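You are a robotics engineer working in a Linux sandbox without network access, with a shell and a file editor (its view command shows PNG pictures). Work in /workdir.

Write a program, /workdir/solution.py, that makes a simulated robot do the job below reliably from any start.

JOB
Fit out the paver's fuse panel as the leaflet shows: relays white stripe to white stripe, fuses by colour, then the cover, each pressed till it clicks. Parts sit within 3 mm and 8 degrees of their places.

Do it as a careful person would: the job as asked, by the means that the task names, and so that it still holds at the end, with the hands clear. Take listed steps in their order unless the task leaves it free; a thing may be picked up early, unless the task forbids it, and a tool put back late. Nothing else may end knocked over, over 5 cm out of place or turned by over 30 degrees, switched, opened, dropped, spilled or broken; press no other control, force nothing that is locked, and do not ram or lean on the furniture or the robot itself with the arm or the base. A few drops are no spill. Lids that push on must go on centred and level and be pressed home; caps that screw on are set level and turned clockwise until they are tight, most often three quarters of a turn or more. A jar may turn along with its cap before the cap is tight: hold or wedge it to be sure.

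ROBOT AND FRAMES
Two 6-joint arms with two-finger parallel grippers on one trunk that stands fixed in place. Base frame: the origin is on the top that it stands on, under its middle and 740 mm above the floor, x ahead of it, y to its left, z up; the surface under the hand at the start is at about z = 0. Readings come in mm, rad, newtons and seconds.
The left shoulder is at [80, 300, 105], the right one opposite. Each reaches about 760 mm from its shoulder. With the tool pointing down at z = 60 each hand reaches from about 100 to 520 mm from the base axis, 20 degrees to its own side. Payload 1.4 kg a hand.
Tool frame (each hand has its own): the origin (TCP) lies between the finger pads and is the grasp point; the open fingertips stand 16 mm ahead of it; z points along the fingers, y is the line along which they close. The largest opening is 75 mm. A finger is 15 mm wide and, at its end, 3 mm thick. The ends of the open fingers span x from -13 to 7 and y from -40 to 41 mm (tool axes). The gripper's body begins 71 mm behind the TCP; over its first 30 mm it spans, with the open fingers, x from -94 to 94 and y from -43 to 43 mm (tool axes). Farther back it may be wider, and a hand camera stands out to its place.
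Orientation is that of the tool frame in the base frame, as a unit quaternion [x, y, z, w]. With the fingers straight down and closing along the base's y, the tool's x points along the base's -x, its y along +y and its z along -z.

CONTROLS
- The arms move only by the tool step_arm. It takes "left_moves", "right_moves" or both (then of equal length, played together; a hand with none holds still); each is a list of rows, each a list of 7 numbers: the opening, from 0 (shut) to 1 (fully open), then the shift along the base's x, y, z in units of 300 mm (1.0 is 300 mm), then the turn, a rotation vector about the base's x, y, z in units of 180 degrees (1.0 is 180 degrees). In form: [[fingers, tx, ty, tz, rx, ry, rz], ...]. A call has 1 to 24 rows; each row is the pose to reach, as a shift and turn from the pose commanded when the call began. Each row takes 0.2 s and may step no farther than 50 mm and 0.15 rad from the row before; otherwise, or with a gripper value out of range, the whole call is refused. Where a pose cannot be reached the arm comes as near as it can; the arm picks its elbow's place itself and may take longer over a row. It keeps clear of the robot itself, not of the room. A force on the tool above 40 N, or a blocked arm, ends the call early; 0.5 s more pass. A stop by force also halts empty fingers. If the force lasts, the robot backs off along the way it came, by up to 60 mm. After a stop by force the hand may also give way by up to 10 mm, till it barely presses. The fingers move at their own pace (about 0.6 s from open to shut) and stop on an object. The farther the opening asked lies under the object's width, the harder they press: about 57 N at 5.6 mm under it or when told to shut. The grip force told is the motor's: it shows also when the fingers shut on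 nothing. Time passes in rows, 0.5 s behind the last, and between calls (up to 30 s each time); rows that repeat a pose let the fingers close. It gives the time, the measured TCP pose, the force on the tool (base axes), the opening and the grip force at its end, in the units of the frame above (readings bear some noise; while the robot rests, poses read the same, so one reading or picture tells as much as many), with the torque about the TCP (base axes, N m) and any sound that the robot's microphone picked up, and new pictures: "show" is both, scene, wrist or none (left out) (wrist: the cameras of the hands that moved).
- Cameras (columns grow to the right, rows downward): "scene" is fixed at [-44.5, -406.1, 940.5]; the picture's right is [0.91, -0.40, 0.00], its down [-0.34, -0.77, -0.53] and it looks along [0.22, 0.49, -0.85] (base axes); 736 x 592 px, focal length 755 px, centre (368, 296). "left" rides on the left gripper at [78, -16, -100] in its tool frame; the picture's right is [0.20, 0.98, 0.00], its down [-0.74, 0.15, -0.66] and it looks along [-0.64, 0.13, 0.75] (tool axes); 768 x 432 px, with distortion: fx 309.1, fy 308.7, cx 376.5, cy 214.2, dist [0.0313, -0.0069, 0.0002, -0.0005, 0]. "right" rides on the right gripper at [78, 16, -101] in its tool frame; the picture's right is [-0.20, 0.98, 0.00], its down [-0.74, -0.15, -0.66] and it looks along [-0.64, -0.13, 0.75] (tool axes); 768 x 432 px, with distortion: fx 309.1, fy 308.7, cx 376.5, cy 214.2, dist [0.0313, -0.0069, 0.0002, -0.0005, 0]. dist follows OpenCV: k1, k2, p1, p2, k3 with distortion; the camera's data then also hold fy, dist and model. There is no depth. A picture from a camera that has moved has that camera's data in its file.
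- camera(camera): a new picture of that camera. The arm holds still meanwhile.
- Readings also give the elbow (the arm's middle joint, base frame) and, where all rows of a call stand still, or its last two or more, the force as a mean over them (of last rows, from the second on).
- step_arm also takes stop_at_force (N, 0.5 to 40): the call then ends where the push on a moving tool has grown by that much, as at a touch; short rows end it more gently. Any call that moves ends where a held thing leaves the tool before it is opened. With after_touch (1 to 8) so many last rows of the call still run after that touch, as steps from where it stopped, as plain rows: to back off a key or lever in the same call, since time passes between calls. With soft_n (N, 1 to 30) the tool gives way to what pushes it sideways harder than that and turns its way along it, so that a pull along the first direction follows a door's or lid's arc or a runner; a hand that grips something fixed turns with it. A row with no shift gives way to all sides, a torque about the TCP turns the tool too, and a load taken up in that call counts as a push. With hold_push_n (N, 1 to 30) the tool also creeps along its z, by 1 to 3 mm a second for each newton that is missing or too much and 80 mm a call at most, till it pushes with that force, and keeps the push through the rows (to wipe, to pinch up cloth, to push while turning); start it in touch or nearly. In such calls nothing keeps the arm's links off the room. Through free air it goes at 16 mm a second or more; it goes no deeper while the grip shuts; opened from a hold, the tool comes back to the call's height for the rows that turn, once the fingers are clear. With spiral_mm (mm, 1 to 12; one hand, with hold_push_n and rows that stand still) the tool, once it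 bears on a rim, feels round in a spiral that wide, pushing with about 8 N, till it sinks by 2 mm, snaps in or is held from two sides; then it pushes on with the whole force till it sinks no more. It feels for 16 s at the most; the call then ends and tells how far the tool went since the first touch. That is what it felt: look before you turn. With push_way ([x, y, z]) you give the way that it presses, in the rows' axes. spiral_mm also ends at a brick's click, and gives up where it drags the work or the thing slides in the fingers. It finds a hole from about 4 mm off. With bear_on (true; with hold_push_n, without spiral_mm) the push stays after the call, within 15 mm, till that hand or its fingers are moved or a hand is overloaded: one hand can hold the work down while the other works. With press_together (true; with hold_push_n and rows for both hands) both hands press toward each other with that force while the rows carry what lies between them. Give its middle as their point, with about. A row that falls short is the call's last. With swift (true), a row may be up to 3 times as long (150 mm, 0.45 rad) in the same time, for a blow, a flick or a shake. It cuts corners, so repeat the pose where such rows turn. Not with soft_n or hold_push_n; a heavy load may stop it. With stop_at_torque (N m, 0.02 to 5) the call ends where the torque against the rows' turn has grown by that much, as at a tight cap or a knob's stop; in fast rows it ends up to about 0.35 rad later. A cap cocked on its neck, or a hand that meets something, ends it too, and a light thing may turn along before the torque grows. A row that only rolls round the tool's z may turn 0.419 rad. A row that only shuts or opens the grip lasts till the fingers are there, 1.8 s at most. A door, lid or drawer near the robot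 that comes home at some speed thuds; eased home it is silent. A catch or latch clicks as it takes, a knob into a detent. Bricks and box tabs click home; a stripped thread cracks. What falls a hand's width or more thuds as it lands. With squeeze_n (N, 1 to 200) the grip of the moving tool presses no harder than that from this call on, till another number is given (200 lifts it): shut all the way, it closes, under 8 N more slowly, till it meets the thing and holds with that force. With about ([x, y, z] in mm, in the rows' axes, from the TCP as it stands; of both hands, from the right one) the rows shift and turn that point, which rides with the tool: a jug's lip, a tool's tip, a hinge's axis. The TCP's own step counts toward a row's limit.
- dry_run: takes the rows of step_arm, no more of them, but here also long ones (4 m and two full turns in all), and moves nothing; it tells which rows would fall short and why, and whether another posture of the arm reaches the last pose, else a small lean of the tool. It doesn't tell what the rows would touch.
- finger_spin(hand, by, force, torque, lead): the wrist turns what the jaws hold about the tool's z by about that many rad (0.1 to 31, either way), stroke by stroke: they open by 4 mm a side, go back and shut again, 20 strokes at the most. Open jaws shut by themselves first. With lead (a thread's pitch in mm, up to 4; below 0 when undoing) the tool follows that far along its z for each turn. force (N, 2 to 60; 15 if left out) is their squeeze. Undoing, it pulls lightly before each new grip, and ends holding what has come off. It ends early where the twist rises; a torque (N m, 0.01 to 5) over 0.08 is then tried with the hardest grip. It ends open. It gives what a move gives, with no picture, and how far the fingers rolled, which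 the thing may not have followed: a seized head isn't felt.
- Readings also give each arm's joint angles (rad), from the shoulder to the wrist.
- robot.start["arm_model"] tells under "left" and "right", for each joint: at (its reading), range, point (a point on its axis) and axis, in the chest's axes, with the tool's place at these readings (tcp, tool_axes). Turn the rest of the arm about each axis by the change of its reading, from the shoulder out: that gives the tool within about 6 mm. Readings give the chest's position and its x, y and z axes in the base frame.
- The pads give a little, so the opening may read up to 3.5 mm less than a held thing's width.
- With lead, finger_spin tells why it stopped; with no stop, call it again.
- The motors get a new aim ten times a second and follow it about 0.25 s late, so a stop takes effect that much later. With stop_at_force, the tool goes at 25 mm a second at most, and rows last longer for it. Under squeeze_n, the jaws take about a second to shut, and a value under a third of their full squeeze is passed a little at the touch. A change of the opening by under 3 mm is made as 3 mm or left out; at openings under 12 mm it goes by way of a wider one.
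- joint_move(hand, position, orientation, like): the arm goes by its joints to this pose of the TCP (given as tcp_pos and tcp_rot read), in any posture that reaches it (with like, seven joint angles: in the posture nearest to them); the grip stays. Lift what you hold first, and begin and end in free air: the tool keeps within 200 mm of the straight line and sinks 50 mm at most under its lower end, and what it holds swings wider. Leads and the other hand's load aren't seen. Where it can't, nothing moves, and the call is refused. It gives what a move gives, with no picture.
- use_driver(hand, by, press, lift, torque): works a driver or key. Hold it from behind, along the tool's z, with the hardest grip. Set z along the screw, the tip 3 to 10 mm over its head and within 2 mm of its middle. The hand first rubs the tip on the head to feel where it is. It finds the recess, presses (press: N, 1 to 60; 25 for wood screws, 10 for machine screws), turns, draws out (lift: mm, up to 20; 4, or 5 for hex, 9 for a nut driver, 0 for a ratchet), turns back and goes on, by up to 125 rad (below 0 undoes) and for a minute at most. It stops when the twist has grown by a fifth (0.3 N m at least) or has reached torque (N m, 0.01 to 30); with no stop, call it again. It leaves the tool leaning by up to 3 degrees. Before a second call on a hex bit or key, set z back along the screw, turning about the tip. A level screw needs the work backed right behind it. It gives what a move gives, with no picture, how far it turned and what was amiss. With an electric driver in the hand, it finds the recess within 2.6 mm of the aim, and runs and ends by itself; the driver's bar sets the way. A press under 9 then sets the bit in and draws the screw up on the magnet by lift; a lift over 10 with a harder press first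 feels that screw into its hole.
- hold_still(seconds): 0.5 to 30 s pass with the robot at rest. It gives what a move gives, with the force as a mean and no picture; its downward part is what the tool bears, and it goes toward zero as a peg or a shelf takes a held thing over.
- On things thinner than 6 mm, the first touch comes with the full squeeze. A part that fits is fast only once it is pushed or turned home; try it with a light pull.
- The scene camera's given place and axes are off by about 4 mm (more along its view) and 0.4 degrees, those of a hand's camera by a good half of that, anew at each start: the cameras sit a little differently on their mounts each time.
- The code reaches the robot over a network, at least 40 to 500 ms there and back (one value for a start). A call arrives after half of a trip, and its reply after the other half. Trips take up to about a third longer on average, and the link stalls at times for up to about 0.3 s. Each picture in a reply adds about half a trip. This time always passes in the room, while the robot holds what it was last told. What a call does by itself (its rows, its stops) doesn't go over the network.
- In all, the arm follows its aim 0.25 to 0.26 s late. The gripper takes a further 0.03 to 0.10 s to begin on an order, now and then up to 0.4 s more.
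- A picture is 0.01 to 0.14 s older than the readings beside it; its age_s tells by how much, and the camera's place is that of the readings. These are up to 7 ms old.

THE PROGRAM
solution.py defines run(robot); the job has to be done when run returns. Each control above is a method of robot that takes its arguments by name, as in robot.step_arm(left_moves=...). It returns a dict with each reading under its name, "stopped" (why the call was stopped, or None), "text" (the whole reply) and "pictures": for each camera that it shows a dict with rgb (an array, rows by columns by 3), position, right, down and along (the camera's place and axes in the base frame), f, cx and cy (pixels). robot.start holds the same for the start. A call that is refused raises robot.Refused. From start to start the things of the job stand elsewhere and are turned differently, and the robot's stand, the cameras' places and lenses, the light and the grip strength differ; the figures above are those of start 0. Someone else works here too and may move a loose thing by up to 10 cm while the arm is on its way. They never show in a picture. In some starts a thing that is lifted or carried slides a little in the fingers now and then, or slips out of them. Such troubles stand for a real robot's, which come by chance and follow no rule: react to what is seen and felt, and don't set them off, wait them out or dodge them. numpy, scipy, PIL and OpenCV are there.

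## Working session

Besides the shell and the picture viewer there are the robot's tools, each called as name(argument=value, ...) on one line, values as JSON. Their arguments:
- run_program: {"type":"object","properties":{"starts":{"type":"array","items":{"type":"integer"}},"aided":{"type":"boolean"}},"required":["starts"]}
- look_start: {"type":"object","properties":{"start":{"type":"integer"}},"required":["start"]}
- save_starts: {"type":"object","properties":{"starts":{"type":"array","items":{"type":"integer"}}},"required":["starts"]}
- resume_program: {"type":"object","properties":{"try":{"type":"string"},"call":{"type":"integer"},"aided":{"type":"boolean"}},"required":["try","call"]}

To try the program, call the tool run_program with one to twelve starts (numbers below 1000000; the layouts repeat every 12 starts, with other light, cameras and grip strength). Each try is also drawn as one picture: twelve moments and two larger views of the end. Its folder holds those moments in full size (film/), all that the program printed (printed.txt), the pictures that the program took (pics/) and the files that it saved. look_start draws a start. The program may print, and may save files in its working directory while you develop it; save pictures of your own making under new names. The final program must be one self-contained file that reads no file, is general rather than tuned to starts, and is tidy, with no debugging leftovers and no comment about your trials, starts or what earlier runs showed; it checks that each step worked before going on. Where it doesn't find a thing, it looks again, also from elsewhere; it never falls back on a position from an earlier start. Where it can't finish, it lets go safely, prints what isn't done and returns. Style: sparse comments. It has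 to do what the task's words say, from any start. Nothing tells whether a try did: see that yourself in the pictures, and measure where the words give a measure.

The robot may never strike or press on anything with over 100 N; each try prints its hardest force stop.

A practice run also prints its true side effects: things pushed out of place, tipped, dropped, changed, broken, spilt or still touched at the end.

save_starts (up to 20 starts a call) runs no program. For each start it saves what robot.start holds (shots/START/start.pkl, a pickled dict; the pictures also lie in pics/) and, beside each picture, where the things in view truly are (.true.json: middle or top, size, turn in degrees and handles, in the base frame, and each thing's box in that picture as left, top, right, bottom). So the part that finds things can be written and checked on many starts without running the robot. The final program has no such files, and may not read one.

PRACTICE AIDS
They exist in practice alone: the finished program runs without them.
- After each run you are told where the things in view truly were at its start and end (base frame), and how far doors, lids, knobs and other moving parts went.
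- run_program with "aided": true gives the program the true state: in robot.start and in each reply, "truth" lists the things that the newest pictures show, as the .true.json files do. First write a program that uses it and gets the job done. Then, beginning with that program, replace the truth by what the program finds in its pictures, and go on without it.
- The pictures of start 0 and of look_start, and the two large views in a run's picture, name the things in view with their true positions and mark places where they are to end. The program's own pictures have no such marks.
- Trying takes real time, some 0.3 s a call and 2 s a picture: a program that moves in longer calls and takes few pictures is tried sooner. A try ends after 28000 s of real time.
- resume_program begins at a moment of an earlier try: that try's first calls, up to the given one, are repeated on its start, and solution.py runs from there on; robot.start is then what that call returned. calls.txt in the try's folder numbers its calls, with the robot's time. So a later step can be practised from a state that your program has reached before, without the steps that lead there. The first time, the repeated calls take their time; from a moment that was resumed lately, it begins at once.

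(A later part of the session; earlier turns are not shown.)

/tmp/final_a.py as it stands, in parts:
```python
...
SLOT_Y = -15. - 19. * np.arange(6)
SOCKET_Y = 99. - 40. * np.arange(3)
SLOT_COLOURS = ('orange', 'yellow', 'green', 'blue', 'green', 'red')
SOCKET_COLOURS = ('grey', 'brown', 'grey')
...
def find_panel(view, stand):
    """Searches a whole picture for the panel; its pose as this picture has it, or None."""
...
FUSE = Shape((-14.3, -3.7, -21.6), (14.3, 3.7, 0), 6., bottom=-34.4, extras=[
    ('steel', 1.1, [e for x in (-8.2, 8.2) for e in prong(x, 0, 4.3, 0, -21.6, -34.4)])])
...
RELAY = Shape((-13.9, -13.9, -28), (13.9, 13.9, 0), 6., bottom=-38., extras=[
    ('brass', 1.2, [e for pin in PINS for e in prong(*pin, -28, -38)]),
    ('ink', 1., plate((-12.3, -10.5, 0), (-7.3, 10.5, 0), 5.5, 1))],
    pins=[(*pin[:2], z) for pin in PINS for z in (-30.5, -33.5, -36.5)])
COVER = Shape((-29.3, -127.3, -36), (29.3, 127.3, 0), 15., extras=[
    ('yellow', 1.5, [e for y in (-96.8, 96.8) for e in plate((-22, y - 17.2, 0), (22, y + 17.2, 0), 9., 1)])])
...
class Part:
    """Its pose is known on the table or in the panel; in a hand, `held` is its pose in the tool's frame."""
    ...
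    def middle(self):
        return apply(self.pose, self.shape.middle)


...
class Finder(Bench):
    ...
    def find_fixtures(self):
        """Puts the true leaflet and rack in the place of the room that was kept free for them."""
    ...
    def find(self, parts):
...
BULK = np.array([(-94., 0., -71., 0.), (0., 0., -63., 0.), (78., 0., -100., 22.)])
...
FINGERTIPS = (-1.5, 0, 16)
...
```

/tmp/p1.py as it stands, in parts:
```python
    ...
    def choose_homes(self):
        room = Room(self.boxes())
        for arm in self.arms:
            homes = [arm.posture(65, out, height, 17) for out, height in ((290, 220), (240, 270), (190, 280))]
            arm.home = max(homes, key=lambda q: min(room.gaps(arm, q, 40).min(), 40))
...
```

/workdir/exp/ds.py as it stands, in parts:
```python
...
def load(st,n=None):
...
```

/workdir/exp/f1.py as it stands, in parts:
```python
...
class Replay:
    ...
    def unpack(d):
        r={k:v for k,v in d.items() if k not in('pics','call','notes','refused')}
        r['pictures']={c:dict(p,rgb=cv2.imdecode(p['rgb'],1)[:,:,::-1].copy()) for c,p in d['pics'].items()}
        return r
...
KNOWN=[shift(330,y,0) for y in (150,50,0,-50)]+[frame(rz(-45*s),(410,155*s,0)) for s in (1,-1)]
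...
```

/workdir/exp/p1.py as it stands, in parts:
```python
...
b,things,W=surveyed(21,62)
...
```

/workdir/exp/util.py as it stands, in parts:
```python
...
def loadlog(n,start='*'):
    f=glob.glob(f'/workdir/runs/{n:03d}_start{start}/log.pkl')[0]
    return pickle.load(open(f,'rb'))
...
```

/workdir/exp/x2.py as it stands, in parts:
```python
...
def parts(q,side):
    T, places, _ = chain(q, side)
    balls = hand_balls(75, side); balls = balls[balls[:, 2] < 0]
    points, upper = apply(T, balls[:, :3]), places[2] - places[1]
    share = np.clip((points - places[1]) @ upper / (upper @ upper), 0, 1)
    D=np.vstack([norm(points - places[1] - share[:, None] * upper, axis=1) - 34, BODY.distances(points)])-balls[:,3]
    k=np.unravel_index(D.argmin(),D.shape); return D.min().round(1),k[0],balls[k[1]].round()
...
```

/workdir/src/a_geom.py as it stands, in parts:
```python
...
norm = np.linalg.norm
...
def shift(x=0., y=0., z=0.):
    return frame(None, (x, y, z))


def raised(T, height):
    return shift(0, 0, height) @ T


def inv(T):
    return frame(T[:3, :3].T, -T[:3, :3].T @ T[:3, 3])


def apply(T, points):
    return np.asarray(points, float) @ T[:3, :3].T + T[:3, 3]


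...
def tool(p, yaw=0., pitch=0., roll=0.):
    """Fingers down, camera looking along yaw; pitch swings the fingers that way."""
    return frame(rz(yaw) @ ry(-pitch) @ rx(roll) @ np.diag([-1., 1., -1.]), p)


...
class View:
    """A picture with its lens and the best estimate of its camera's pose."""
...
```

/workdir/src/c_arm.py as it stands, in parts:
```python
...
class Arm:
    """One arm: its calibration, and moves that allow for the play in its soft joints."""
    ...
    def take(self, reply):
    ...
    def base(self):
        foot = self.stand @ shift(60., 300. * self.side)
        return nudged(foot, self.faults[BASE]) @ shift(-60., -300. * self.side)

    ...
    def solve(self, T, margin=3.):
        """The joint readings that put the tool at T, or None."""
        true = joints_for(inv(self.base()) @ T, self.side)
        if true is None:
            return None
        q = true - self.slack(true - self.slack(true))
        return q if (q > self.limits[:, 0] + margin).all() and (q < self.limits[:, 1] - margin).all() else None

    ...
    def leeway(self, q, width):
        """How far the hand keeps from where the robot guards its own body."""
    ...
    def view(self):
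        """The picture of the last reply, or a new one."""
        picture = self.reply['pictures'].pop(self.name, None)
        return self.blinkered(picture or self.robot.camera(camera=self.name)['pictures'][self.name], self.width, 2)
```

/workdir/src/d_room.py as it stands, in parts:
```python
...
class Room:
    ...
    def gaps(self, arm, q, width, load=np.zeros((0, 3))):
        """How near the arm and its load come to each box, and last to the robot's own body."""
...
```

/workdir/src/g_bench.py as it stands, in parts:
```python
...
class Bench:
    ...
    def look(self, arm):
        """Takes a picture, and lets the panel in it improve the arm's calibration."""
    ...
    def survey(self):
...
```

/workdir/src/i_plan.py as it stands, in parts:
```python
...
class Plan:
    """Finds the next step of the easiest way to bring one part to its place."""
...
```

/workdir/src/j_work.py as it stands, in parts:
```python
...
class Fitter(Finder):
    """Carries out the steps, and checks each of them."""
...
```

```bash
cd /workdir; cat src/e_fit.py src/f_parts.py; cat exp/f1.py exp/p1.py exp/o3.py
```

```text
# ---------------------------------------------------------------- shapes in pictures

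def ramp(value, none, full):
    return np.clip((value - none) / (full - none), 0, 1)


def paint_masks(view, window=np.s_[:, :]):
    """For each paint, a function that tells how much each pixel looks like it."""
    def tints(rgb):
        r, g, b = np.moveaxis(np.log(rgb.astype(np.float32) + 4), -1, 0)
        return r - g, b - g, g, .55 * r + .28 * g - .83 * b, .83 * r - 1.38 * g + .55 * b

    _, _, light, warm, off = tints(view.rgb[::6, ::6])
    wood = (warm > .12) & (warm < .6) & (np.abs(off + .03) < .1) & (light > 3.9)
    usual = (4.75, .28, -.03)
    if wood.sum() > 200:
        wood &= warm > np.percentile(warm[wood], 80) - .12
        usual = [np.median(tint[wood]) for tint in (light, warm, off)]
    red, blue, light, warm, off = tints(cv2.GaussianBlur(view.rgb[window], (0, 0), .8))
    light, warm, off = light - usual[0], warm - usual[1], off - usual[2]
    neutral = ramp(warm, -.08, -.18) * ramp(np.abs(off), .16, .1) * ramp(blue, .36, .26)
    return dict(
        red=lambda: ramp(red, .5, .7) * ramp(blue, -.55, -.38),
        orange=lambda: ramp(red, .36, .48) * ramp(blue, -.45, -.62),
        yellow=lambda: ramp(blue, -.52, -.72) * ramp(np.abs(red - .14), .26, .16),
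        green=lambda: ramp(red, -.18, -.38) * ramp(blue, 0, -.16),
        blue=lambda: ramp(blue, .34, .5),
        brown=lambda: ramp(off, .045, .1) * ramp(off, .42, .3) * ramp(warm, .7, .45),
        grey=lambda: neutral * ramp(light, -.95, -.65),
        brass=lambda: ramp(warm + .3 * np.maximum(light, 0), .13, .27) * ramp(np.abs(off + .12), .22, .15),
        steel=lambda: ramp(warm, -.02, -.14) * ramp(np.abs(off), .2, .12) * ramp(blue, .36, .26),
        pale=lambda: ramp(warm, -.02, -.12) * ramp(np.abs(off), .16, .1) * ramp(light, -.05, .2),
        dark=lambda: ramp(warm, -.05, -.15) * ramp(np.abs(off), .2, .12) * ramp(light, .35, 0),
        ink=lambda: light,
        slit=lambda: -light)


def outline(points, front, back, pace):
    """The edges round a face as (from, to, its normal, the next face's normal), cut into short runs."""
    points = np.array(points, float)
    if np.cross(points[1] - points[0], points[2] - points[1]) @ front < 0:
        points = points[::-1]
    edges = []
    for a, b in zip(points, np.roll(points, -1, 0)):
        stops = np.linspace(a, b, math.ceil(norm(b - a) / pace) + 1)
        beyond = unit(np.cross(b - a, front)) if back is None else back
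        edges += [(c, d, front, beyond) for c, d in zip(stops, stops[1:])]
    return edges


def face(lo, hi, axis, level):
    points = corners(np.delete(lo, axis), np.delete(hi, axis))[[0, 1, 3, 2]]
    return np.insert(points, axis, level, axis=1)


def solid(lo, hi, pace):
    faces = [(face(lo, hi, k, end[k]), way * np.eye(3)[k]) for k in range(3) for way, end in ((-1, lo), (1, hi))]
    return [e for points, normal in faces for e in outline(points, normal, None, pace) if tuple(e[2]) > tuple(e[3])]


def plate(lo, hi, pace, sides=2):
    """A rectangle that shows from both sides, or is printed on a top face."""
    axis = int(np.argmin(np.subtract(hi, lo)))
    return outline(face(lo, hi, axis, lo[axis]), np.eye(3)[axis], np.eye(3)[axis] * (1 - sides), pace)


class Shape:
    """A box-like body with its edges by paint; the body's own paint is None."""

    def __init__(self, lo, hi, pace, extras=(), bottom=None, pins=()):
        pieces = [(None, 1., solid(lo, hi, pace)), *extras]
        self.lo, self.hi = np.array(lo, float), np.array(hi, float)
        self.middle, self.half = (self.lo + self.hi) / 2, (self.hi - self.lo) / 2
        self.bottom = lo[2] if bottom is None else bottom
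        self.pins = np.array(pins, float)
        self.paints = [paint for paint, _, _ in pieces]
        self.ends = np.cumsum([0] + [len(edges) for _, _, edges in pieces])
        self.weight = np.concatenate([np.full(len(edges), weight) for _, weight, edges in pieces])
        self.a, self.b, self.front, self.back = map(np.array, zip(*[e for _, _, edges in pieces for e in edges]))
        self.inside = self.middle + self.half * np.vstack([corners((-.7,) * 3, (.7,) * 3), .6 * np.eye(3), -.6 * np.eye(3)])
        self.radius = norm(self.a - self.middle, axis=1).max()
        self.foot = np.array([lo[0], lo[1], self.bottom])
        self.hull = np.unique([edge[0] for edge in solid(self.foot, hi, 3 * pace)] + list(corners(self.foot, hi)), axis=0)


class Evidence:
    """What one view shows round a point, made ready to rate poses of a shape."""

    def __init__(self, view, shape, colour, point, slack=15., floor=-50.):
        self.view, self.shape, self.colour, self.floor = view, shape, colour, floor
        self.scale = view.f[0] / max(norm(point - view.pose[:3, 3]), 60.)
        reach = shape.radius + slack
        pixels = view.project(point + corners((-reach, -reach, -min(reach, 45)), (reach, reach, min(reach, 45))))
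        self.corner = np.clip(pixels.min(0), 0, view.size - 16).astype(int)
        far = np.clip(pixels.max(0), self.corner + 16, view.size).astype(int)
        window = np.s_[self.corner[1]:far[1], self.corner[0]:far[0]]
        self.clear = (view.blind[window] == 0).astype(np.float32)
        masks = paint_masks(view, window)
        self.masks = [masks[paint or colour]().astype(np.float32) for paint in shape.paints]
        image = cv2.GaussianBlur(view.rgb[window].astype(np.float32), (0, 0), .8)
        gx, gy = (cv2.Sobel(image, -1, 1 - k, k) / 8 for k in (0, 1))
        doubled = np.dstack([(gx * gx - gy * gy).sum(2), 2 * (gx * gy).sum(2)])
        peak = cv2.dilate(norm(doubled, axis=2), np.ones((5, 5))) + (2 + .025 * image.mean(2)) ** 2
        self.edges = doubled * (self.clear / peak)[..., None]
        self.fields = {}

    def field(self, blur):
        """Per paint: edge directions and the slope of its mask, softened to reach about `blur` mm."""
        if blur not in self.fields:
            sigma = max(blur * self.scale, .5)
            gain = math.hypot(sigma, 1.) * self.clear[..., None]
            edges = cv2.GaussianBlur(self.edges, (0, 0), sigma)
            soft = [cv2.GaussianBlur(mask, (0, 0), sigma) for mask in self.masks]
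            self.fields[blur] = [np.dstack([edges, cv2.Sobel(m, -1, 1, 0) * .3, cv2.Sobel(m, -1, 0, 1) * .3]) * gain
                                 for m in soft], np.dstack([(soft[0] - .5) * self.clear, self.clear])
        return self.fields[blur]

    def rate(self, poses, blur):
        """For each pose: outline matched and outline in view (mm), and how the body's inside agrees."""
        shape, view, (fields, body) = self.shape, self.view, self.field(blur)
        R, p = poses[:, :3, :3], poses[:, None, :3, 3]
        eye = (view.pose[:3, 3] - p) @ R
        middles = (shape.a + shape.b) / 2
        sight = unit(eye - middles)
        facing = np.array([(sight * normal).sum(-1) for normal in (shape.front, shape.back)])
        front, back = facing > 0
        distinct = np.where(front & back, ramp(facing.min(0) * shape.half.min(), .3, 1.2), 1)
        a, b, inside = (points @ R.transpose(0, 2, 1) + p for points in (shape.a, shape.b, shape.inside))
        shown = (front | back) & (a[..., 2] + b[..., 2] > 2 * self.floor)
        extra = np.s_[:, shape.ends[1]:]
        shown[extra] &= ~pierces(eye - shape.middle, middles[None][extra] - shape.middle, shape.half - .3)
        a, b = view.project(a), view.project(b)
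        at, way = (a + b) / 2 - self.corner, unit(b - a)
        seen = np.hstack([view.sample(at[:, i:j], field) for field, i, j in zip(fields, shape.ends, shape.ends[1:])])
        x, y = way[..., 0], way[..., 1]
        match = (seen[..., 0] * (y * y - x * x) - seen[..., 1] * 2 * x * y
                 + .6 * (seen[..., 2] * y - seen[..., 3] * x) * (1. * front - back))
        length = norm(np.cross(shape.b - shape.a, sight), axis=-1) * shown * distinct * shape.weight
        filled = view.sample(view.project(inside) - self.corner, body)
        return (length * match).sum(1), (length * view.sample(at, self.clear)).sum(1), filled.mean(1)

    def pinned(self, poses):
        """For each pose, how well the pins that would show have their paint."""
        shape, view, size = self.shape, self.view, 2 * round(2 * self.scale) + 1
        if not len(shape.pins):
            return 0.
        mask = cv2.GaussianBlur(cv2.dilate(self.masks[1], np.ones((size, size))), (0, 0), max(.7 * self.scale, .5))
        R, p = poses[:, :3, :3], poses[:, None, :3, 3]
        hidden = pierces((view.pose[:3, 3] - p) @ R - shape.middle, shape.pins[None] - shape.middle, shape.half - .3)
        pixels = view.project(shape.pins @ R.transpose(0, 2, 1) + p) - self.corner
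        return (~hidden * view.sample(pixels, (mask - .35) * self.clear)).sum(1)


def rating(evidence, poses, blur):
    total = np.zeros(len(poses))
    for part in np.array_split(np.arange(len(poses)), len(poses) // 400 + 1):
        for one in evidence:
            matched, _, filled = one.rate(poses[part], blur)
            total[part] += min(one.scale, 1.6) * (matched + (2 + min(blur, 2.)) * min(one.shape.radius, 40.) * filled[:, 0])
    return total


def verdict(evidence, poses):
    """A rating that tells which way round a body is."""
    poses = np.array(poses)
    return rating(evidence, poses, .7) + sum(8 * min(one.scale, 1.6) * one.pinned(poses) for one in evidence)


def quality(evidence, pose):
    """The share of the outline that is found, of the body that has its paint, and that is in view."""
    matched, length, filled = (sum(np.array(v) * min(one.scale, 1.6) for v, one in zip(column, evidence))[0]
                               for column in zip(*[one.rate(pose[None], .6) for one in evidence]))
    weight = sum(min(one.scale, 1.6) for one in evidence)
    return matched / max(length, 1.), filled[0] / max(filled[1], 1e-3) + .5, filled[1] / weight


def varied(pose, pivot, axes, steps):
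    """The pose shifted (mm) and turned (degrees) about one of its points by each step."""
    turns = Rotation.from_rotvec(np.radians(steps[:, 3:]) @ axes.T).as_matrix()
    out = np.tile(np.eye(4), (len(steps), 1, 1))
    out[:, :3, :3] = turns @ pose[:3, :3]
    out[:, :3, 3] = apply(pose, pivot) + steps[:, :3] @ axes.T - out[:, :3, :3] @ pivot
    return out


def refine(evidence, pose, spread, blurs=(2., 1., .4), axes=np.eye(3), hold=.3):
    """The best pose near a given one, and its rating; `spread` tells how free it is each way."""
    rng, pivot, spread = np.random.default_rng(0), evidence[0].shape.middle, np.array(spread, float)
    count = 14 * np.count_nonzero(spread)
    weights = np.log(count // 4 + .5) - np.log(np.arange(count // 4) + 1)
    weights /= weights.sum()
    mean, cover = np.zeros(6), np.eye(6)
    for blur in blurs:
        for _ in range(5):
            draws = rng.normal(size=(count // 2, 6)) @ np.linalg.cholesky(cover).T
            draws = np.vstack([draws, -draws])
            tried = (mean + draws) * (spread > 0)
            rates = rating(evidence, varied(pose, pivot, axes, tried * spread), blur) - hold * (tried ** 2).sum(1)
            best = draws[np.argsort(-rates)[:len(weights)]] * (spread > 0)
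            mean, cover = mean + weights @ best, .25 * cover + .8 * best.T * weights @ best + 1e-6 * np.eye(6)
    pose = varied(pose, pivot, axes, mean[None] * spread)
    return pose[0], rating(evidence, pose, blurs[-1])[0]


def best_seeds(evidence, seeds, count, blur):
    """The likeliest poses among the seeds, no two of them alike."""
    shape, chosen = evidence[0].shape, []
    seeds = seeds[np.argsort(-rating(evidence, seeds, blur))]
    while len(seeds) and len(chosen) < count:
        chosen.append(seeds[0])
        apart = (seeds - seeds[0])[:, :3] @ np.c_[corners(shape.lo, shape.hi), np.ones(8)].T
        seeds = seeds[norm(apart, axis=1).max(1) > 12]
    return chosen


# ---------------------------------------------------------------- the parts
# A part's frame: the middle of its head, z up when it is fitted, x across the panel.

def prong(x, y, half_x, half_y, top, bottom):
    edges = plate((x - half_x, y - half_y, bottom), (x + half_x, y + half_y, top), 4.5)
    return [e for e in edges if min(e[0][2], e[1][2]) < top - .1]


FUSE = Shape((-14.3, -3.7, -21.6), (14.3, 3.7, 0), 6., bottom=-34.4, extras=[
    ('steel', 1.1, [e for x in (-8.2, 8.2) for e in prong(x, 0, 4.3, 0, -21.6, -34.4)])])
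PINS = ((-10.2, 0, 0, 3.1), (6.2, 0, 3.1, 0), (0, 8.6, 3.1, 0), (0, -8.6, 3.1, 0))
RELAY = Shape((-13.9, -13.9, -28), (13.9, 13.9, 0), 6., bottom=-38., extras=[
    ('brass', 1.2, [e for pin in PINS for e in prong(*pin, -28, -38)]),
    ('ink', 1., plate((-12.3, -10.5, 0), (-7.3, 10.5, 0), 5.5, 1))],
    pins=[(*pin[:2], z) for pin in PINS for z in (-30.5, -33.5, -36.5)])
COVER = Shape((-29.3, -127.3, -36), (29.3, 127.3, 0), 15., extras=[
    ('yellow', 1.5, [e for y in (-96.8, 96.8) for e in plate((-22, y - 17.2, 0), (22, y + 17.2, 0), 9., 1)])])
RACK = Shape((-20.5, -114, -18), (20.5, 114, 0), 20., extras=[
    ('slit', 1., [e for y in range(-95, 96, 38) for e in plate((-13, y - .8, 0), (13, y + .8, 0), 9., 1)])])
LEAFLET = Shape((3, -212, -2), (305, 212, 0), 30.)

CUBE_TURNS = Rotation.create_group('O').as_matrix().round()
LYING = [rx(90), rx(-90), ry(90), ry(-90)]
RESTS = {FUSE: [rx(90), rx(-90)], RELAY: [np.eye(3), *LYING, rx(180)], COVER: [np.eye(3)]}
NAMES = {FUSE: 'fuse', RELAY: 'relay', COVER: 'cover'}
SEATED = {FUSE: 58., RELAY: 54., COVER: 64.}


def resting(shape, R, x, y):
    """The pose on the table of a part so turned, with the middle of its body over (x, y)."""
    low = (shape.hull @ R[2]).min() - .4 * (shape is FUSE)
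    return frame(R, (x - R[0] @ shape.middle, y - R[1] @ shape.middle, -low))


def nearest_rest(shape, pose):
    rest = max(RESTS[shape], key=lambda R: R[2] @ pose[2, :3])
    return resting(shape, rz(heading((pose[:3, :3] @ rest.T)[:, 0])) @ rest, *apply(pose, shape.middle)[:2])


def apart(shape, A, B):
    """How far the body's corners lie from each other in two poses."""
    points = corners(shape.lo, shape.hi)
    return norm(apply(A, points) - apply(B, points), axis=1).max()


class Part:
    """Its pose is known on the table or in the panel; in a hand, `held` is its pose in the tool's frame."""

    def __init__(self, shape, colour, y=0.):
        self.shape, self.colour = shape, colour
        self.name = NAMES[shape] if shape is COVER else f'{colour} {NAMES[shape]}'
        self.seats = [frame(rz(a), (0, y, SEATED[shape])) for a in ((0,) if shape is RELAY else (0, 180))]
        self.pose = self.held = self.near = None
        self.fitted = False
        self.failures = []

    def place(self, pose):
        """A fuse that stands has its blades down, out of sight."""
        if pose is not None and self.shape is FUSE and pose[2, 2] < -.8:
            pose = pose @ frame(rx(180), 2 * FUSE.middle)
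        self.pose = pose

    def middle(self):
        return apply(self.pose, self.shape.middle)


def turned(shape, pose):
    """The pose with the body turned in place by every quarter turn."""
    return np.array([pose @ frame(R, shape.middle - R @ shape.middle) for R in CUBE_TURNS])


def fit_loose(evidence, point):
    """The pose of a part that lies or stands somehow near a point."""
    shape = evidence[0].shape
    if shape is FUSE:
        tilts, yaws, levels = [rx(90), rx(60), rx(120), ry(90), np.eye(3)], range(0, 360, 18), point[2:]
    else:
        tilts, yaws, levels = [np.eye(3), rx(-90)], range(0, 360, 18), (14, 24) if point[2] < 35 else (24, 50)
    places = np.vstack([grid(point[0] + np.arange(-8, 9, 4), point[1] + np.arange(-8, 9, 4), z).reshape(-1, 3) for z in levels])
    seeds = np.array([frame(R, p - R @ shape.middle) for R in [rz(a) @ t for a in yaws for t in tilts] for p in places])
    fits = [refine(evidence, seed, (2, 2, 2, 7, 7, 7)) for seed in best_seeds(evidence[:3], seeds, 3, 2.)]
    pose = max(fits, key=second)[0]
    seeds = turned(shape, pose)
    fits = [refine(evidence, seeds[k], (1, 1, 1, 2, 2, 2), (1., .4)) for k in np.argsort(-verdict(evidence, seeds))[:4]]
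    pose, rate = fits[verdict(evidence, [fit[0] for fit in fits]).argmax()]
    rest = nearest_rest(shape, pose)
    if apart(shape, rest, pose) < 5:
        rest, rest_rate = refine(evidence, rest, (1, 1, 0, 0, 0, 2), (1., .4))
        pose = rest if rest_rate > .88 * rate else pose
    return pose


def way_round(evidence, pose):
    """The pose, or the same body turned in place where that fits the pictures clearly better."""
    shape = evidence[0].shape
    poses = turned(shape, pose)[np.abs(np.abs(CUBE_TURNS) @ shape.half - shape.half).max(1) < 1]
    rates, now = verdict(evidence, poses), verdict(evidence, [pose])[0]
    say('  way round', float(now), np.sort(rates)[::-1][:3].round())
    return poses[rates.argmax()] if rates.max() - now > .07 * abs(now) else pose


def grounded(shape, pose, eye):
    """The pose moved along the line of sight till it rests on the table."""
    rest, middle = nearest_rest(shape, pose), apply(pose, shape.middle)
    slide = (middle - eye) * (apply(rest, shape.middle) - middle)[2] / (middle - eye)[2]
    return shift(*slide[:2]) @ rest


def fit_near(evidence, pose, pivot, axes, ranges, spread, count=3):
    """The best pose within ranges of shifts and turns, which favours the expected one, and its rating."""
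    steps = np.array(list(itertools.product(*ranges)), float)
    seeds = varied(pose, pivot, axes, steps)
    tolls = 6 * np.square(steps / np.maximum(np.abs(steps).max(0), 1e-3)).sum(1)
    rates, fits = rating(evidence, seeds, 1.2) - tolls, []
    for _ in range(count):
        k = rates.argmax()
        rates[(np.abs(steps - steps[k]) / np.repeat([5, 2.3 * max(spread[3:])], 3)).max(1) < 1] = -np.inf
        fit, rate = refine(evidence, seeds[k], spread, (1., .4, .25), axes, 1.5)
        fits.append((fit, rate - tolls[k]))
    best = max(fits, key=second)
    flipped = way_round(evidence, best[0])
    if flipped is best[0]:
        return best
    if not spread[2]:
        flipped = grounded(evidence[0].shape, flipped, evidence[0].view.pose[:3, 3])
    fits = [best, refine(evidence, flipped, spread, (1., .4, .25), axes, 1.5)]
    return fits[verdict(evidence, [fit[0] for fit in fits]).argmax()]


def sight_axes(evidence, hand, held):
    """Across the line of sight to a held part, nearly along the fingers' closing, and along that line."""
    along = unit(apply(hand @ held, evidence[0].shape.middle) - evidence[0].view.pose[:3, 3])
    across = unit(np.cross(hand[:3, 1], along))
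    return np.c_[across, np.cross(along, across), along]


def fit_held(evidence, hand, held, pinch, trust):
    """How a part lies in the fingers now. One picture tells its distance badly, so that is only trusted in part."""
    shape, pose, point = evidence[0].shape, hand @ held, apply(inv(held), pinch)
    turn = min(6., 200 / shape.radius)
    near, far = (fit_near(evidence, pose, point, hand[:3, :3], [shifts, [0], shifts, [0], spaced(swing * turn, turn), [0]],
                          (1.5, .5, 1.5, .7, turn / 1.5, .7), count)
                 for shifts, swing, count in ((spaced(6, 2), 2, 3), (spaced(12, 3), 20 if shape is FUSE else 6, 6)))
    fit = far[0] if far[1] > 1.06 * near[1] else near[0]
    along = sight_axes(evidence, hand, inv(hand) @ fit)[:, 2]
    depth = (apply(fit, point) - apply(pose, point)) @ along
    return inv(hand) @ shift(*-along * (1 - trust) * np.clip(depth, -5, 5)) @ fit, quality(evidence, fit)[0]


def track_held(evidence, hand, held):
    """The same for a part that should not have moved."""
    fit, _ = refine(evidence, hand @ held, (1.5, .5, .25, .5, 1.2, .5), (1.5, .7, .3), sight_axes(evidence, hand, held), 2.5)
    return inv(hand) @ fit, quality(evidence, fit)[0]
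exec(open('/workdir/exp/lib.py').read())
import pickle
class Replay:
    class Refused(Exception): pass
    def __init__(s,log): s.log=log; s.i=0; s.start=s.unpack(log[0])
    @staticmethod
    def unpack(d):
        r={k:v for k,v in d.items() if k not in('pics','call','notes','refused')}
        r['pictures']={c:dict(p,rgb=cv2.imdecode(p['rgb'],1)[:,:,::-1].copy()) for c,p in d['pics'].items()}
        return r
    def __getattr__(s,name):
        def call(**kw):
            s.i+=1; d=s.log[s.i]
            assert d['call'][0]==name,(s.i,name,d['call'][0])
            return s.unpack(d)
        return call
KNOWN=[shift(330,y,0) for y in (150,50,0,-50)]+[frame(rz(-45*s),(410,155*s,0)) for s in (1,-1)]
def surveyed(n,st):
    global say
    fn=f'/tmp/sv_{n}_{st}.pkl'
    log=loadlog(n,st)[:140]; r=Replay(log); b=Fitter(r)
    b.parts=[Part(RELAY,*p) for p in zip(SOCKET_COLOURS,SOCKET_Y)]+[Part(FUSE,*p) for p in zip(SLOT_COLOURS,SLOT_Y)]+[Part(COVER,'dark')]
    keep=say; say=lambda *a:None
    try: b.locate_panel(); b.survey()
    finally: say=keep
    T={}
    for d in log[:r.i+1]:
        for t in d.get('truth',[]): T[t['name'],tuple(t['centre'])]=t
    W=min(KNOWN,key=lambda T:norm(T[:3,3]-inv(b.stand)[:3,3]))
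    return b,list(T.values()),W
if sys.argv[0].endswith('f1.py'):
  for a in sys.argv[1:]:
    if a.endswith('.py'): exec(open(a).read()); continue
    n,st=map(int,a.split(':'))
    try: b,things,W=surveyed(n,st)
    except AssertionError as e: print(a,'diverges',e); continue
    t0=time.time(); out=[]; _say=say; say=lambda *a: out.append(a)
    b.find_fixtures(); b.find(b.parts); say=_say
    print('---',a,'views',len(b.views),'time %.0f'%(time.time()-t0),'tries',sum(o[0]=='  try' for o in out))
    for o in out:
        if o[0]=='bar' and o[1]=='pale' : say(*o)
    line=[]
    for p in b.parts:
        if p.pose is None: line.append(p.name+' MISSING'); continue
        c=apply(W@p.pose,(0,0,p.shape.bottom/2))
        t=min((t for t in things if t['name'].endswith(p.name)),key=lambda t:norm(t['centre']-c))
        dy=wrap(heading(-(W@p.pose)[:3,2])-t['yaw']) if abs(p.pose[2,2])<.8 else 0
        line.append('%s %.1f/%.0f'%(p.name[:3],norm(c-t['centre']),dy)+(' roll%d'%p.pose[2,1] if p.shape is RELAY and p.pose[2,1]>-.9 else ''))
    print(' | '.join(line))
exec(open('/workdir/exp/f1.py').read().split("if sys.argv[0]")[0])
import copy
b,things,W=surveyed(21,62)
_say=say; say=lambda *a:None
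b.find_fixtures(); b.find(b.parts); say=_say
part=[p for p in b.parts if p.name=='blue fuse'][0]
for p in b.parts[:3]: p.pose=p.seats[0]
P0=part.pose.copy()
for dx,dy in [(0,0),(8,0),(0,-8),(8,-8),(14,-14),(-8,0),(0,8),(20,-10)]:
    part.pose=shift(dx,dy)@P0; t0=time.time()
    pl=Plan(b,part); o=pl.takings(part.pose,plain_grips(FUSE,part.pose)); o2=pl.takings(part.pose,odd_grips(FUSE,part.pose,pl.rng))
    d=pl.dragging(part.pose); s=pl.next_step(None)
    print((dx,dy),'plain',[(round(x[0],1),x[1].name[0],round(x[2].span)) for x in o[:3]],'odd',[(round(x[0],1),x[1].name[0],round(x[2].span)) for x in o2[:3]],'drag %.1f'%d.cost,d.arm and (d.arm.name,d.goal[1].round(),d.arm.solve(d.tool).round(),round(d.arm.leeway(d.arm.solve(d.tool),0))),'->',s.kind,'%.1f'%s.cost,'%.0fs'%(time.time()-t0))
TIME_LIMIT = 2300.
```

```bash
cd /workdir; cat exp/lib.py; cat > exp/sv.py <<'EOF'
exec(open('/workdir/exp/f1.py').read().split("if sys.argv[0]")[0])
def surveyed(n,st):
    global say
    log=loadlog(n,st)[:160]; r=Replay(log); b=Fitter(r)
    b.parts=[Part(RELAY,*p) for p in zip(SOCKET_COLOURS,SOCKET_Y)]+[Part(FUSE,*p) for p in zip(SLOT_COLOURS,SLOT_Y)]+[Part(COVER,'dark')]
    keep=say; say=lambda *a:None
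    import re
    last=[int(m.group(1)) for l in open(f'/workdir/runs/{n:03d}_start{st}/say.txt') for m in [re.match(r'\[(\d+)\] views',l)] if m][0]
    views=[View(r.start['pictures']['scene'])]+[a.view() for a in b.arms]
    panel=next(T for T in (find_panel(v,b.stand) for v in views) if T is not None)
    b.stand=b.arms[0].stand=b.arms[1].stand=inv(panel); b.choose_homes()
    for d in log[1:last+1]:
        if 'left_tcp_pos' in d and 'q' in d['notes']:
            u=Replay.unpack(d); name=[c for c in u['pictures'] if c!='scene'][0]
            arm=b.arms[name=='right']
            for a in b.arms: a.aim=None; a.take(u); a.aim=a.q
            arm.q=d['notes']['q']; b.views.append(b.look(arm))
    b.explore=lambda *a:None; b.survey(); del b.explore
    say=keep
    T={}
    for d in log[:last+1]:
        for t in d.get('truth',[]): T[t['name'],tuple(t['centre'])]=t
    W=min(KNOWN,key=lambda T:norm(T[:3,3]-inv(b.stand)[:3,3]))
    return b,list(T.values()),W
EOF
sed -i '1s#.*#exec(open("/workdir/exp/sv.py").read())#' exp/p1.py; export OMP_NUM_THREADS=1 OPENBLAS_NUM_THREADS=1; timeout 550 python exp/p1.py
```

```text
import sys,time,glob; sys.path.insert(0,'/workdir/exp')
from util import *
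for f in sorted(glob.glob('/workdir/src/*.py')): exec(compile(open(f).read(),f,'exec'))
np.set_printoptions(precision=2,suppress=True,linewidth=170)
def say(*a): print(*['%.2f' % x if isinstance(x, float) else x for x in a])
def note(**k): pass
(0, 0) plain [] odd [] drag inf None -> drag 2.7 10s
(8, 0) plain [] odd [] drag inf None -> None inf 11s
(0, -8) plain [] odd [] drag inf None -> drag 2.7 10s
(8, -8) plain [] odd [] drag inf None -> None inf 11s
(14, -14) plain [] odd [] drag inf None -> None inf 10s
(-8, 0) plain [] odd [] drag 2.3 ('right', array([28., 48.,  0.]), array([135., -25., 149.,  60., 117.,  55.]), 6) -> drag 2.8 11s
(0, 8) plain [] odd [] drag 1.4 ('left', array([14., 53.,  0.]), array([83., 30., 96., 34., 68., 91.]), 10) -> drag 1.6 11s
(20, -10) plain [] odd [] drag inf None -> None inf 11s
```

```bash
cd /workdir; ls shots | tr '\n' ' '; ls runs | tr '\n' ' '; echo; for s in 2 14 26 38 50 62; do ls shots/$s 2>/dev/null | head -3; done; python - <<'EOF'
import json,glob
for s in (2,14,26,38,50,62):
    for f in glob.glob(f'/workdir/shots/{s}/pics/*scene.true.json')+glob.glob(f'/workdir/shots/{s}/*scene.true.json'):
        d=json.load(open(f)); 
        th=d if isinstance(d,list) else d.get('things',d)
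        print(s,[(t['name'],t.get('centre'),t.get('yaw')) for t in th if 'blue' in t['name']])
EOF
grep -E "blue|^[a-zA-Z]" runs/021_start62/say.txt | head -40
```

```text
0 1 10 11 2 3 4 5 6 7 8 9 002_start2 003_start0 004_start12 004_start13 004_start14 004_start15 004_start16 004_start17 004_start18 004_start19 004_start20 004_start21 004_start22 004_start23 005_start13 005_start14 005_start23 006_start0 007_start0 008_start0 009_start0 010_start0 011_start0 012_start0 013_start0 014_start29 015_start24 015_start25 015_start26 015_start27 015_start28 015_start30 015_start31 015_start32 015_start33 015_start34 015_start35 016_start0 017_start0 018_start0 019_start36 019_start37 019_start38 019_start39 019_start40 019_start41 019_start42 019_start43 019_start44 019_start45 019_start46 019_start47 020_start48 020_start49 020_start50 020_start51 020_start52 020_start53 020_start54 020_start55 020_start56 020_start57 020_start58 020_start59 021_start60 021_start61 021_start62 021_start63 021_start64 021_start65 021_start66 021_start67 021_start68 021_start69 022_start26 022_start38 022_start50 022_start62 
pics
start.pkl
2 [('blue fuse', [27.0, -175.0, 4.0], 49.0)]
[94]   try blue fuse [-308. -228.    4.] 0.72
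[94]   fit blue fuse [-307.52 -230.27    4.1 ] [-0.65 -0.76  0.  ] 4 0.67 0.94
brown relay: something is in the way
brown relay: the left arm would come too near the robot
[662] == blue fuse take right 4.66 [-300. -222.   19.] tilt 30 t=943
blue fuse: there is no clear way
[731] == blue fuse take left 5.59 [-298. -219.   20.] tilt 45 t=1109
[739] recheck blue fuse 0.88 [0.84 0.48 1.  ] err [ 0.5 -0.5  0.1] tilt 90/89
blue fuse: the left arm would come too near the robot
blue fuse: there is no way to bring it to its place
[826]   try blue fuse [-300. -228.    4.] 3.41
[826]   fit blue fuse [-306.12 -230.65    4.1 ] [-0.66 -0.75  0.  ] 2 0.59 0.81
[893] == blue fuse take left 6.35 [-298. -220.   17.] tilt 42 t=1203
blue fuse: there is no clear way
blue fuse: there is no way to bring it to its place
[1112]   try blue fuse [-300. -232.    4.] 2.96
[1112]   fit blue fuse [-307.63 -229.15    4.1 ] [-0.66 -0.75  0.  ] 2 0.84 0.84
[1180] == blue fuse take left 6.66 [-307. -228.   17.] tilt 40 t=1437
blue fuse: the left arm stopped: out of reach
blue fuse: there is no way to bring it to its place
[1271]   try blue fuse [-304. -228.    4.] 3.58
[1271]   fit blue fuse [-306.56 -230.76    4.1 ] [-0.66 -0.75  0.  ] 2 0.90 0.96
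blue fuse: there is no way to bring it to its place
[1351]   try blue fuse [-304. -228.    4.] 3.59
[1351]   fit blue fuse [-307.8 -230.5    4.1] [-0.66 -0.75  0.  ] 2 0.88 0.97
blue fuse: there is no way to bring it to its place
[1437]   try blue fuse [-304. -236.    4.] 3.07
[1437]   fit blue fuse [-307.1 -228.7    4.1] [-0.65 -0.76  0.  ] 2 0.70 0.82
[1507] == blue fuse take left 7.91 [-297. -217.   16.] tilt 45 t=1714
[1522] recheck blue fuse 2.38 [0.87 0.78 1.  ] err [ 1.5 -0.8  0.1] tilt 90/89
blue fuse: the left arm would come too near the robot
blue fuse: there is no way to bring it to its place
[1605]   try blue fuse [-304. -228.    4.] 3.19
[1605]   fit blue fuse [-307.77 -231.13    4.1 ] [-0.66 -0.75  0.  ] 2 0.84 0.73
blue fuse: there is no way to bring it to its place
[1682]   try blue fuse [-304. -228.    4.] 3.61
[1682]   fit blue fuse [-307.14 -230.4     4.1 ] [-0.66 -0.75  0.  ] 2 0.84 0.93
blue fuse: there is no way to bring it to its place
[1760]   try blue fuse [-304. -228.    4.] 3.57
[1760]   fit blue fuse [-307.96 -231.06    3.11] [-0.65 -0.76  0.03] 2 0.97 0.98
```

```bash
cd /workdir; ls runs/021_start62 runs/021_start62/film | head -40; cat exp/util.py; cat exp/show.py
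```

```text
runs/021_start62:
calls.txt
film
film.png
log.pkl
pics
printed.txt
say.txt
solution.py

runs/021_start62/film:
00_0s.png
01_53s.png
02_119s.png
03_176s.png
04_296s.png
05_459s.png
06_707s.png
07_922s.png
08_1144s.png
09_1345s.png
10_1654s.png
11_1954s.png
import pickle,cv2,numpy as np,glob
def loadlog(n,start='*'):
    f=glob.glob(f'/workdir/runs/{n:03d}_start{start}/log.pkl')[0]
    return pickle.load(open(f,'rb'))
def pics(log,cam=None):
    out=[]
    for i,d in enumerate(log):
        for c,p in d['pics'].items():
            if cam and c!=cam: continue
            q=dict(p); q['bgr']=cv2.imdecode(p['rgb'],1); q['rgb']=q['bgr'][:,:,::-1]; q['i']=i; q['cam']=c; out.append(q)
    return out
def sheet(ims,cols,fn,scale=1,labels=None):
    ims=[cv2.resize(i,None,fx=scale,fy=scale,interpolation=cv2.INTER_CUBIC if scale>1 else cv2.INTER_AREA) if scale!=1 else i.copy() for i in ims]
    h=max(i.shape[0] for i in ims); w=max(i.shape[1] for i in ims)
    rows=(len(ims)+cols-1)//cols
    S=np.zeros((rows*h,cols*w,3),np.uint8)
    for k,i in enumerate(ims):
        i=np.ascontiguousarray(i)
        if i.ndim==2: i=cv2.cvtColor(i,cv2.COLOR_GRAY2BGR)
        if labels is not None: cv2.putText(i,str(labels[k]),(4,14),0,.5,(0,255,255),1)
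        S[k//cols*h:k//cols*h+i.shape[0],k%cols*w:k%cols*w+i.shape[1]]=i
    cv2.imwrite(fn,S)
exec(open('/workdir/exp/v5.py').read())
def logview(log,i):
    d=log[i]; c=[c for c in d['pics'] if c!='scene'][0]; p=d['pics'][c]
    v=View(dict(p,rgb=cv2.imdecode(p['rgb'],1)[:,:,::-1])); v.cam=c; v.pose=d['notes'].get('pose'); v.i=i; v.width=d.get(c+'_width'); v.q=d['notes'].get('q')
    return v
SH={'fuse':FUSE,'relay':RELAY,'cover':COVER}
if sys.argv[0].endswith('show.py'):
    n,st=sys.argv[1].split(':'); log=loadlog(int(n),st); ims=[];lab=[]
    for a in sys.argv[2:]:
        full=a.endswith('f'); i=int(a.rstrip('f'))
        while not log[i]['pics']: i+=1
        v=logview(log,i); fit=log[i]['notes'].get('fit')
        if full: ims.append(cv2.resize(v.rgb[:,:,::-1],(640,360)))
        elif fit and v.pose is not None:
            s=SH[fit[0].split()[-1]]; ims.append(draw(v,s,fit[1],130 if s is not COVER else 420,2 if s is not COVER else 260/420))
        else: ims.append(cv2.resize(v.rgb[130:300,290:460,::-1],(260,260)))
        lab.append(i)
    sheet(ims,2 if full else 5,'v/a.png',1,lab)
```

View /workdir/runs/021_start62/film/00_0s.png

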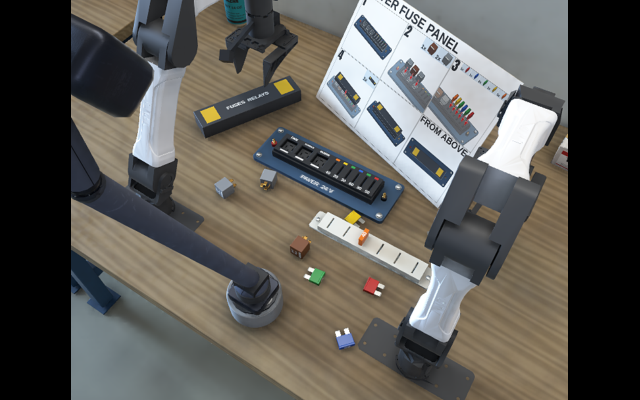

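```bash
cd /workdir; for r in 015_start26 019_start38 020_start50; do echo $r; grep -E "blue" runs/$r/say.txt | head -14; done; cat exp/g1.py | head -80; tail -30 runs/022_start62/say.txt
```

```text
015_start26
019_start38
[84]   try blue fuse [-304. -228.    4.] 0.70
[84]   fit blue fuse [-306.63 -230.09    4.1 ] [-0.66 -0.75  0.  ] 4 0.66 0.80 0.27
[197] == blue fuse take right 4.59 [-303. -225.   17.] tilt 0 t=99
blue fuse: there is no clear way
[274] == blue fuse take left 5.46 [-299. -221.   17.] tilt 43 t=392
[284] recheck blue fuse 2.72 [0.82 0.36 1.  ] err [1.5 2.1 0.1] tilt 90/89
[296]   try blue fuse [-304. -228.    4.] 0.74
[296]   fit blue fuse [-307.23 -229.63    4.1 ] [-0.65 -0.76  0.  ] 2 0.80 0.97 0.36
[358] == blue fuse take left 5.32 [-299. -220.   17.] tilt 43 t=449
[370] recheck blue fuse 2.10 [0.84 0.33 1.  ] err [-0.4  2.2  0.1] tilt 90/89
[376]   try blue fuse [-308. -224.    4.] 0.65
[376]   fit blue fuse [-307.04 -229.19    4.1 ] [-0.66 -0.75  0.  ] 2 0.80 0.71 0.41
blue fuse: there is no way to bring it to its place
[455]   try blue fuse [-304. -224.    4.] 0.59
020_start50
[88]   try blue fuse [-316. -228.    4.] 0.55
[88]   fit blue fuse [-306.55 -229.97    4.1 ] [-0.66 -0.75  0.  ] 3 0.73 0.74 0.39
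def run(robot):
    import pickle, re
    b = Fitter(robot)
    for arm in b.arms:
        arm.reset(); arm.opening = .4; arm.faults[:] = 0
        arm.send(arm.lead([arm.posture(0, 200, 205, 12)]), hold=2)
        arm.send(arm.lead([arm.posture(65, 290, 220, 17)]), hold=2)
    rng = np.random.default_rng(int(abs(robot.start['left_tcp_pos'][0] * 1000 + robot.start['right_tcp_pos'][2] * 10)))
    data = []
    room = Room([TABLE] + robot_boxes(np.eye(4)))
    for arm in b.arms:
        home = arm.aim
        arm.send(arm.lead([arm.posture(-10, 260, 200, 5)]), hold=2)
        arm.send(arm.lead([arm.posture(-50, 300, 190, 5)]), hold=2)
        arm.reset()
        n = 0
        while n < 700:
            if rng.uniform() < .5:
                p = np.array([27, -175, 4]) + rng.uniform(-1, 1, 3) * (25, 25, 0)
            else:
                p = rng.uniform((-10, -300, 2), (230, 300, 30))
            T = tool(p, rng.uniform(0, 360), rng.uniform(-42, 45), rng.normal(0, 20)) @ shift(*-PAD)
            if (apply(T, BULK[:, :3])[:, 2] - BULK[:, 3]).min() < 3: continue
            qs = [arm.solve(raised(T, h), 1.) for h in np.linspace(66, 0, 12)]
            if any(q is None for q in qs): continue
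            g = room.gaps(arm, qs[-1], 30)[1:]
            if g.min() < -12 or (g.min() > 45 and qs[-1][2] < 130 and rng.uniform() < .9): continue
            rows = list(np.linspace(arm.aim, qs[0], 13)[1:-1]) + qs
            if max(norm(m[4:]) for m in arm.moves(rows)) > .95: continue
            try:
                text = arm.call('dry_run', **{arm.name + '_moves': arm.moves(rows)})['text']
            except Trouble as e:
                continue
            data.append((arm.side, np.array(rows), text)); n += 1
        arm.send(arm.lead([arm.posture(-10, 260, 200, 5)]), hold=2)
        arm.send([home], hold=2)
    pickle.dump(data, open('guard.pkl', 'wb'))
```

```bash
cd /workdir; cat > exp/p6.py <<'EOF'
exec(open("/workdir/exp/sv.py").read())
import os
b,things,W=surveyed(21,62)
_say=say; say=lambda *a:None
b.find_fixtures(); b.find(b.parts); say=_say
part=[p for p in b.parts if p.name=='blue fuse'][0]
for p in b.parts[:3]: p.pose=p.seats[0]
b.views=[]; b.robot=None
for a in b.arms: a.robot=None; a.reply={k:v for k,v in a.reply.items() if k!='pictures'}
state=dict(stand=b.stand,fixtures=b.fixtures,unseen=b.unseen,poses=[p.pose for p in b.parts],arms=[{k:v for k,v in a.__dict__.items()} for a in b.arms])
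pickle.dump(state,open('/tmp/st62.pkl','wb'))
EOF
cat > exp/st.py <<'EOF'
exec(open('/workdir/exp/lib.py').read())
def load_state(fn='/tmp/st62.pkl'):
    s=pickle.load(open(fn,'rb')); b=Fitter.__new__(Fitter); b.stand,b.fixtures,b.unseen=s['stand'],s['fixtures'],s['unseen']; b.views=[]; b.rng=np.random.default_rng(1)
    b.parts=[Part(RELAY,*p) for p in zip(SOCKET_COLOURS,SOCKET_Y)]+[Part(FUSE,*p) for p in zip(SLOT_COLOURS,SLOT_Y)]+[Part(COVER,'dark')]
    for p,q in zip(b.parts,s['poses']): p.pose=q
    b.arms=[]
    for d in s['arms']:
        a=Arm.__new__(Arm); a.__dict__.update(d); a.q=a.aim=a.home; b.arms.append(a)
    return b
EOF
cat > exp/p7.py <<'EOF'
exec(open('/workdir/exp/st.py').read())
b=load_state(); part=b.parts[6]; pl=Plan(b,part); pose=part.pose; shape=FUSE
print('limits',b.arms[0].limits.round(),b.arms[1].limits.round())
for a in b.arms: print(a.name,'part in read base',apply(inv(a.base()),part.middle()),'stand',apply(inv(b.stand),part.middle()))
rng=np.random.default_rng(0)
from collections import Counter
hull=apply(pose,shape.hull)
for arm in b.arms:
    C=Counter(); ok=[]
    for _ in range(12000):
        point=apply(pose,shape.middle+shape.half*rng.uniform(-.6,.6,3)); ang=rng.uniform((0,-45,-45),(360,50,45))
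        T=tool((*point[:2],hull[:,2].max()),*ang)@shift(*-FINGERTIPS)
        q=arm.solve(T); up=None if q is None else arm.solve(raised(T,45))
        if up is None: C['reach']+=1; continue
        g=pl.rooms[arm].gaps(arm,q,0); own=min(g[-1],arm.leeway(up,0)); bulk=(apply(T,BULK[:,:3])[:,2]-BULK[:,3]).min()
        if own<3.3: C['own']+=1
        elif g.min()<.3: C['room%d'%g.argmin()]+=1
        elif bulk<4.3: C['bulk']+=1
        else: C['ok']+=1; ok.append((own,g[1:-1].min(),ang,q))
    print(arm.name,C)
    for o in sorted(ok,key=lambda o:-o[0])[:8]: print('  %.0f %.0f'%o[:2],o[2].round(),o[3].round())
EOF
export OMP_NUM_THREADS=1 OPENBLAS_NUM_THREADS=1; python exp/p6.py; time python exp/p7.py
```

```text
limits [[-148.  173.]
 [ -88.  118.]
 [   2.  175.]
 [ -88.   88.]
 [   2.  178.]
 [-118.  118.]] [[-148.  173.]
 [ -88.  118.]
 [   2.  175.]
 [ -88.   88.]
 [   2.  178.]
 [-118.  118.]]
left part in read base [  11.94 -178.48   12.68] stand [  22.84 -179.61    4.1 ]
right part in read base [  33.68 -182.04    4.97] stand [  22.84 -179.61    4.1 ]
left Counter({'reach': 8418, 'own': 1705, 'room13': 1681, 'ok': 98, 'room23': 49, 'room0': 25, 'room27': 20, 'bulk': 2, 'room12': 1, 'room25': 1})
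  13 3 [240.  46.  -5.] [ 87.  23. 108.   6.  60. -22.]
  12 6 [181.  36.  29.] [ 89.  21. 110.  10.  56. -67.]
  12 11 [241.  41.  -7.] [ 88.  25. 101.  16.  62. -23.]
  11 5 [223.  40.   3.] [ 89.  25. 100.  19.  61. -37.]
  11 16 [ 16. -26. -23.] [ 84.  23. 113.  12.  69. 113.]
  11 18 [161.  31.  35.] [ 86.  23. 108.  17.  50. -90.]
  11 7 [222.  41.   1.] [ 88.  27.  98.  21.  58. -38.]
  11 6 [359.  -3. -43.] [ 89.  16. 125.  -8.  85.  94.]
right Counter({'reach': 6352, 'own': 5621, 'ok': 19, 'room23': 5, 'room13': 1, 'room0': 1, 'room12': 1})
  7 26 [ 13. -22. -15.] [ 71.   2. 137.  68.  77.  55.]
  7 6 [ 30. -38.  -9.] [ 70.  17. 131.  72.  72.  32.]
  7 0 [ 36. -42.  -9.] [ 70.  22. 127.  74.  73.  27.]
  6 21 [  5. -33. -12.] [ 60.   6. 140.  67.  69.  48.]
  6 2 [  7. -38. -18.] [ 61.  16. 134.  71.  70.  43.]
  6 3 [ 34. -43.   1.] [ 63.  19. 132.  71.  67.  24.]
  5 2 [ 44. -28. -13.] [ 82.  12. 129.  71.  81.  35.]
  5 9 [ 39. -38. -12.] [ 75.  20. 127.  74.  76.  29.]
real	0m10.098s
user	0m10.052s
sys	0m0.035s
```

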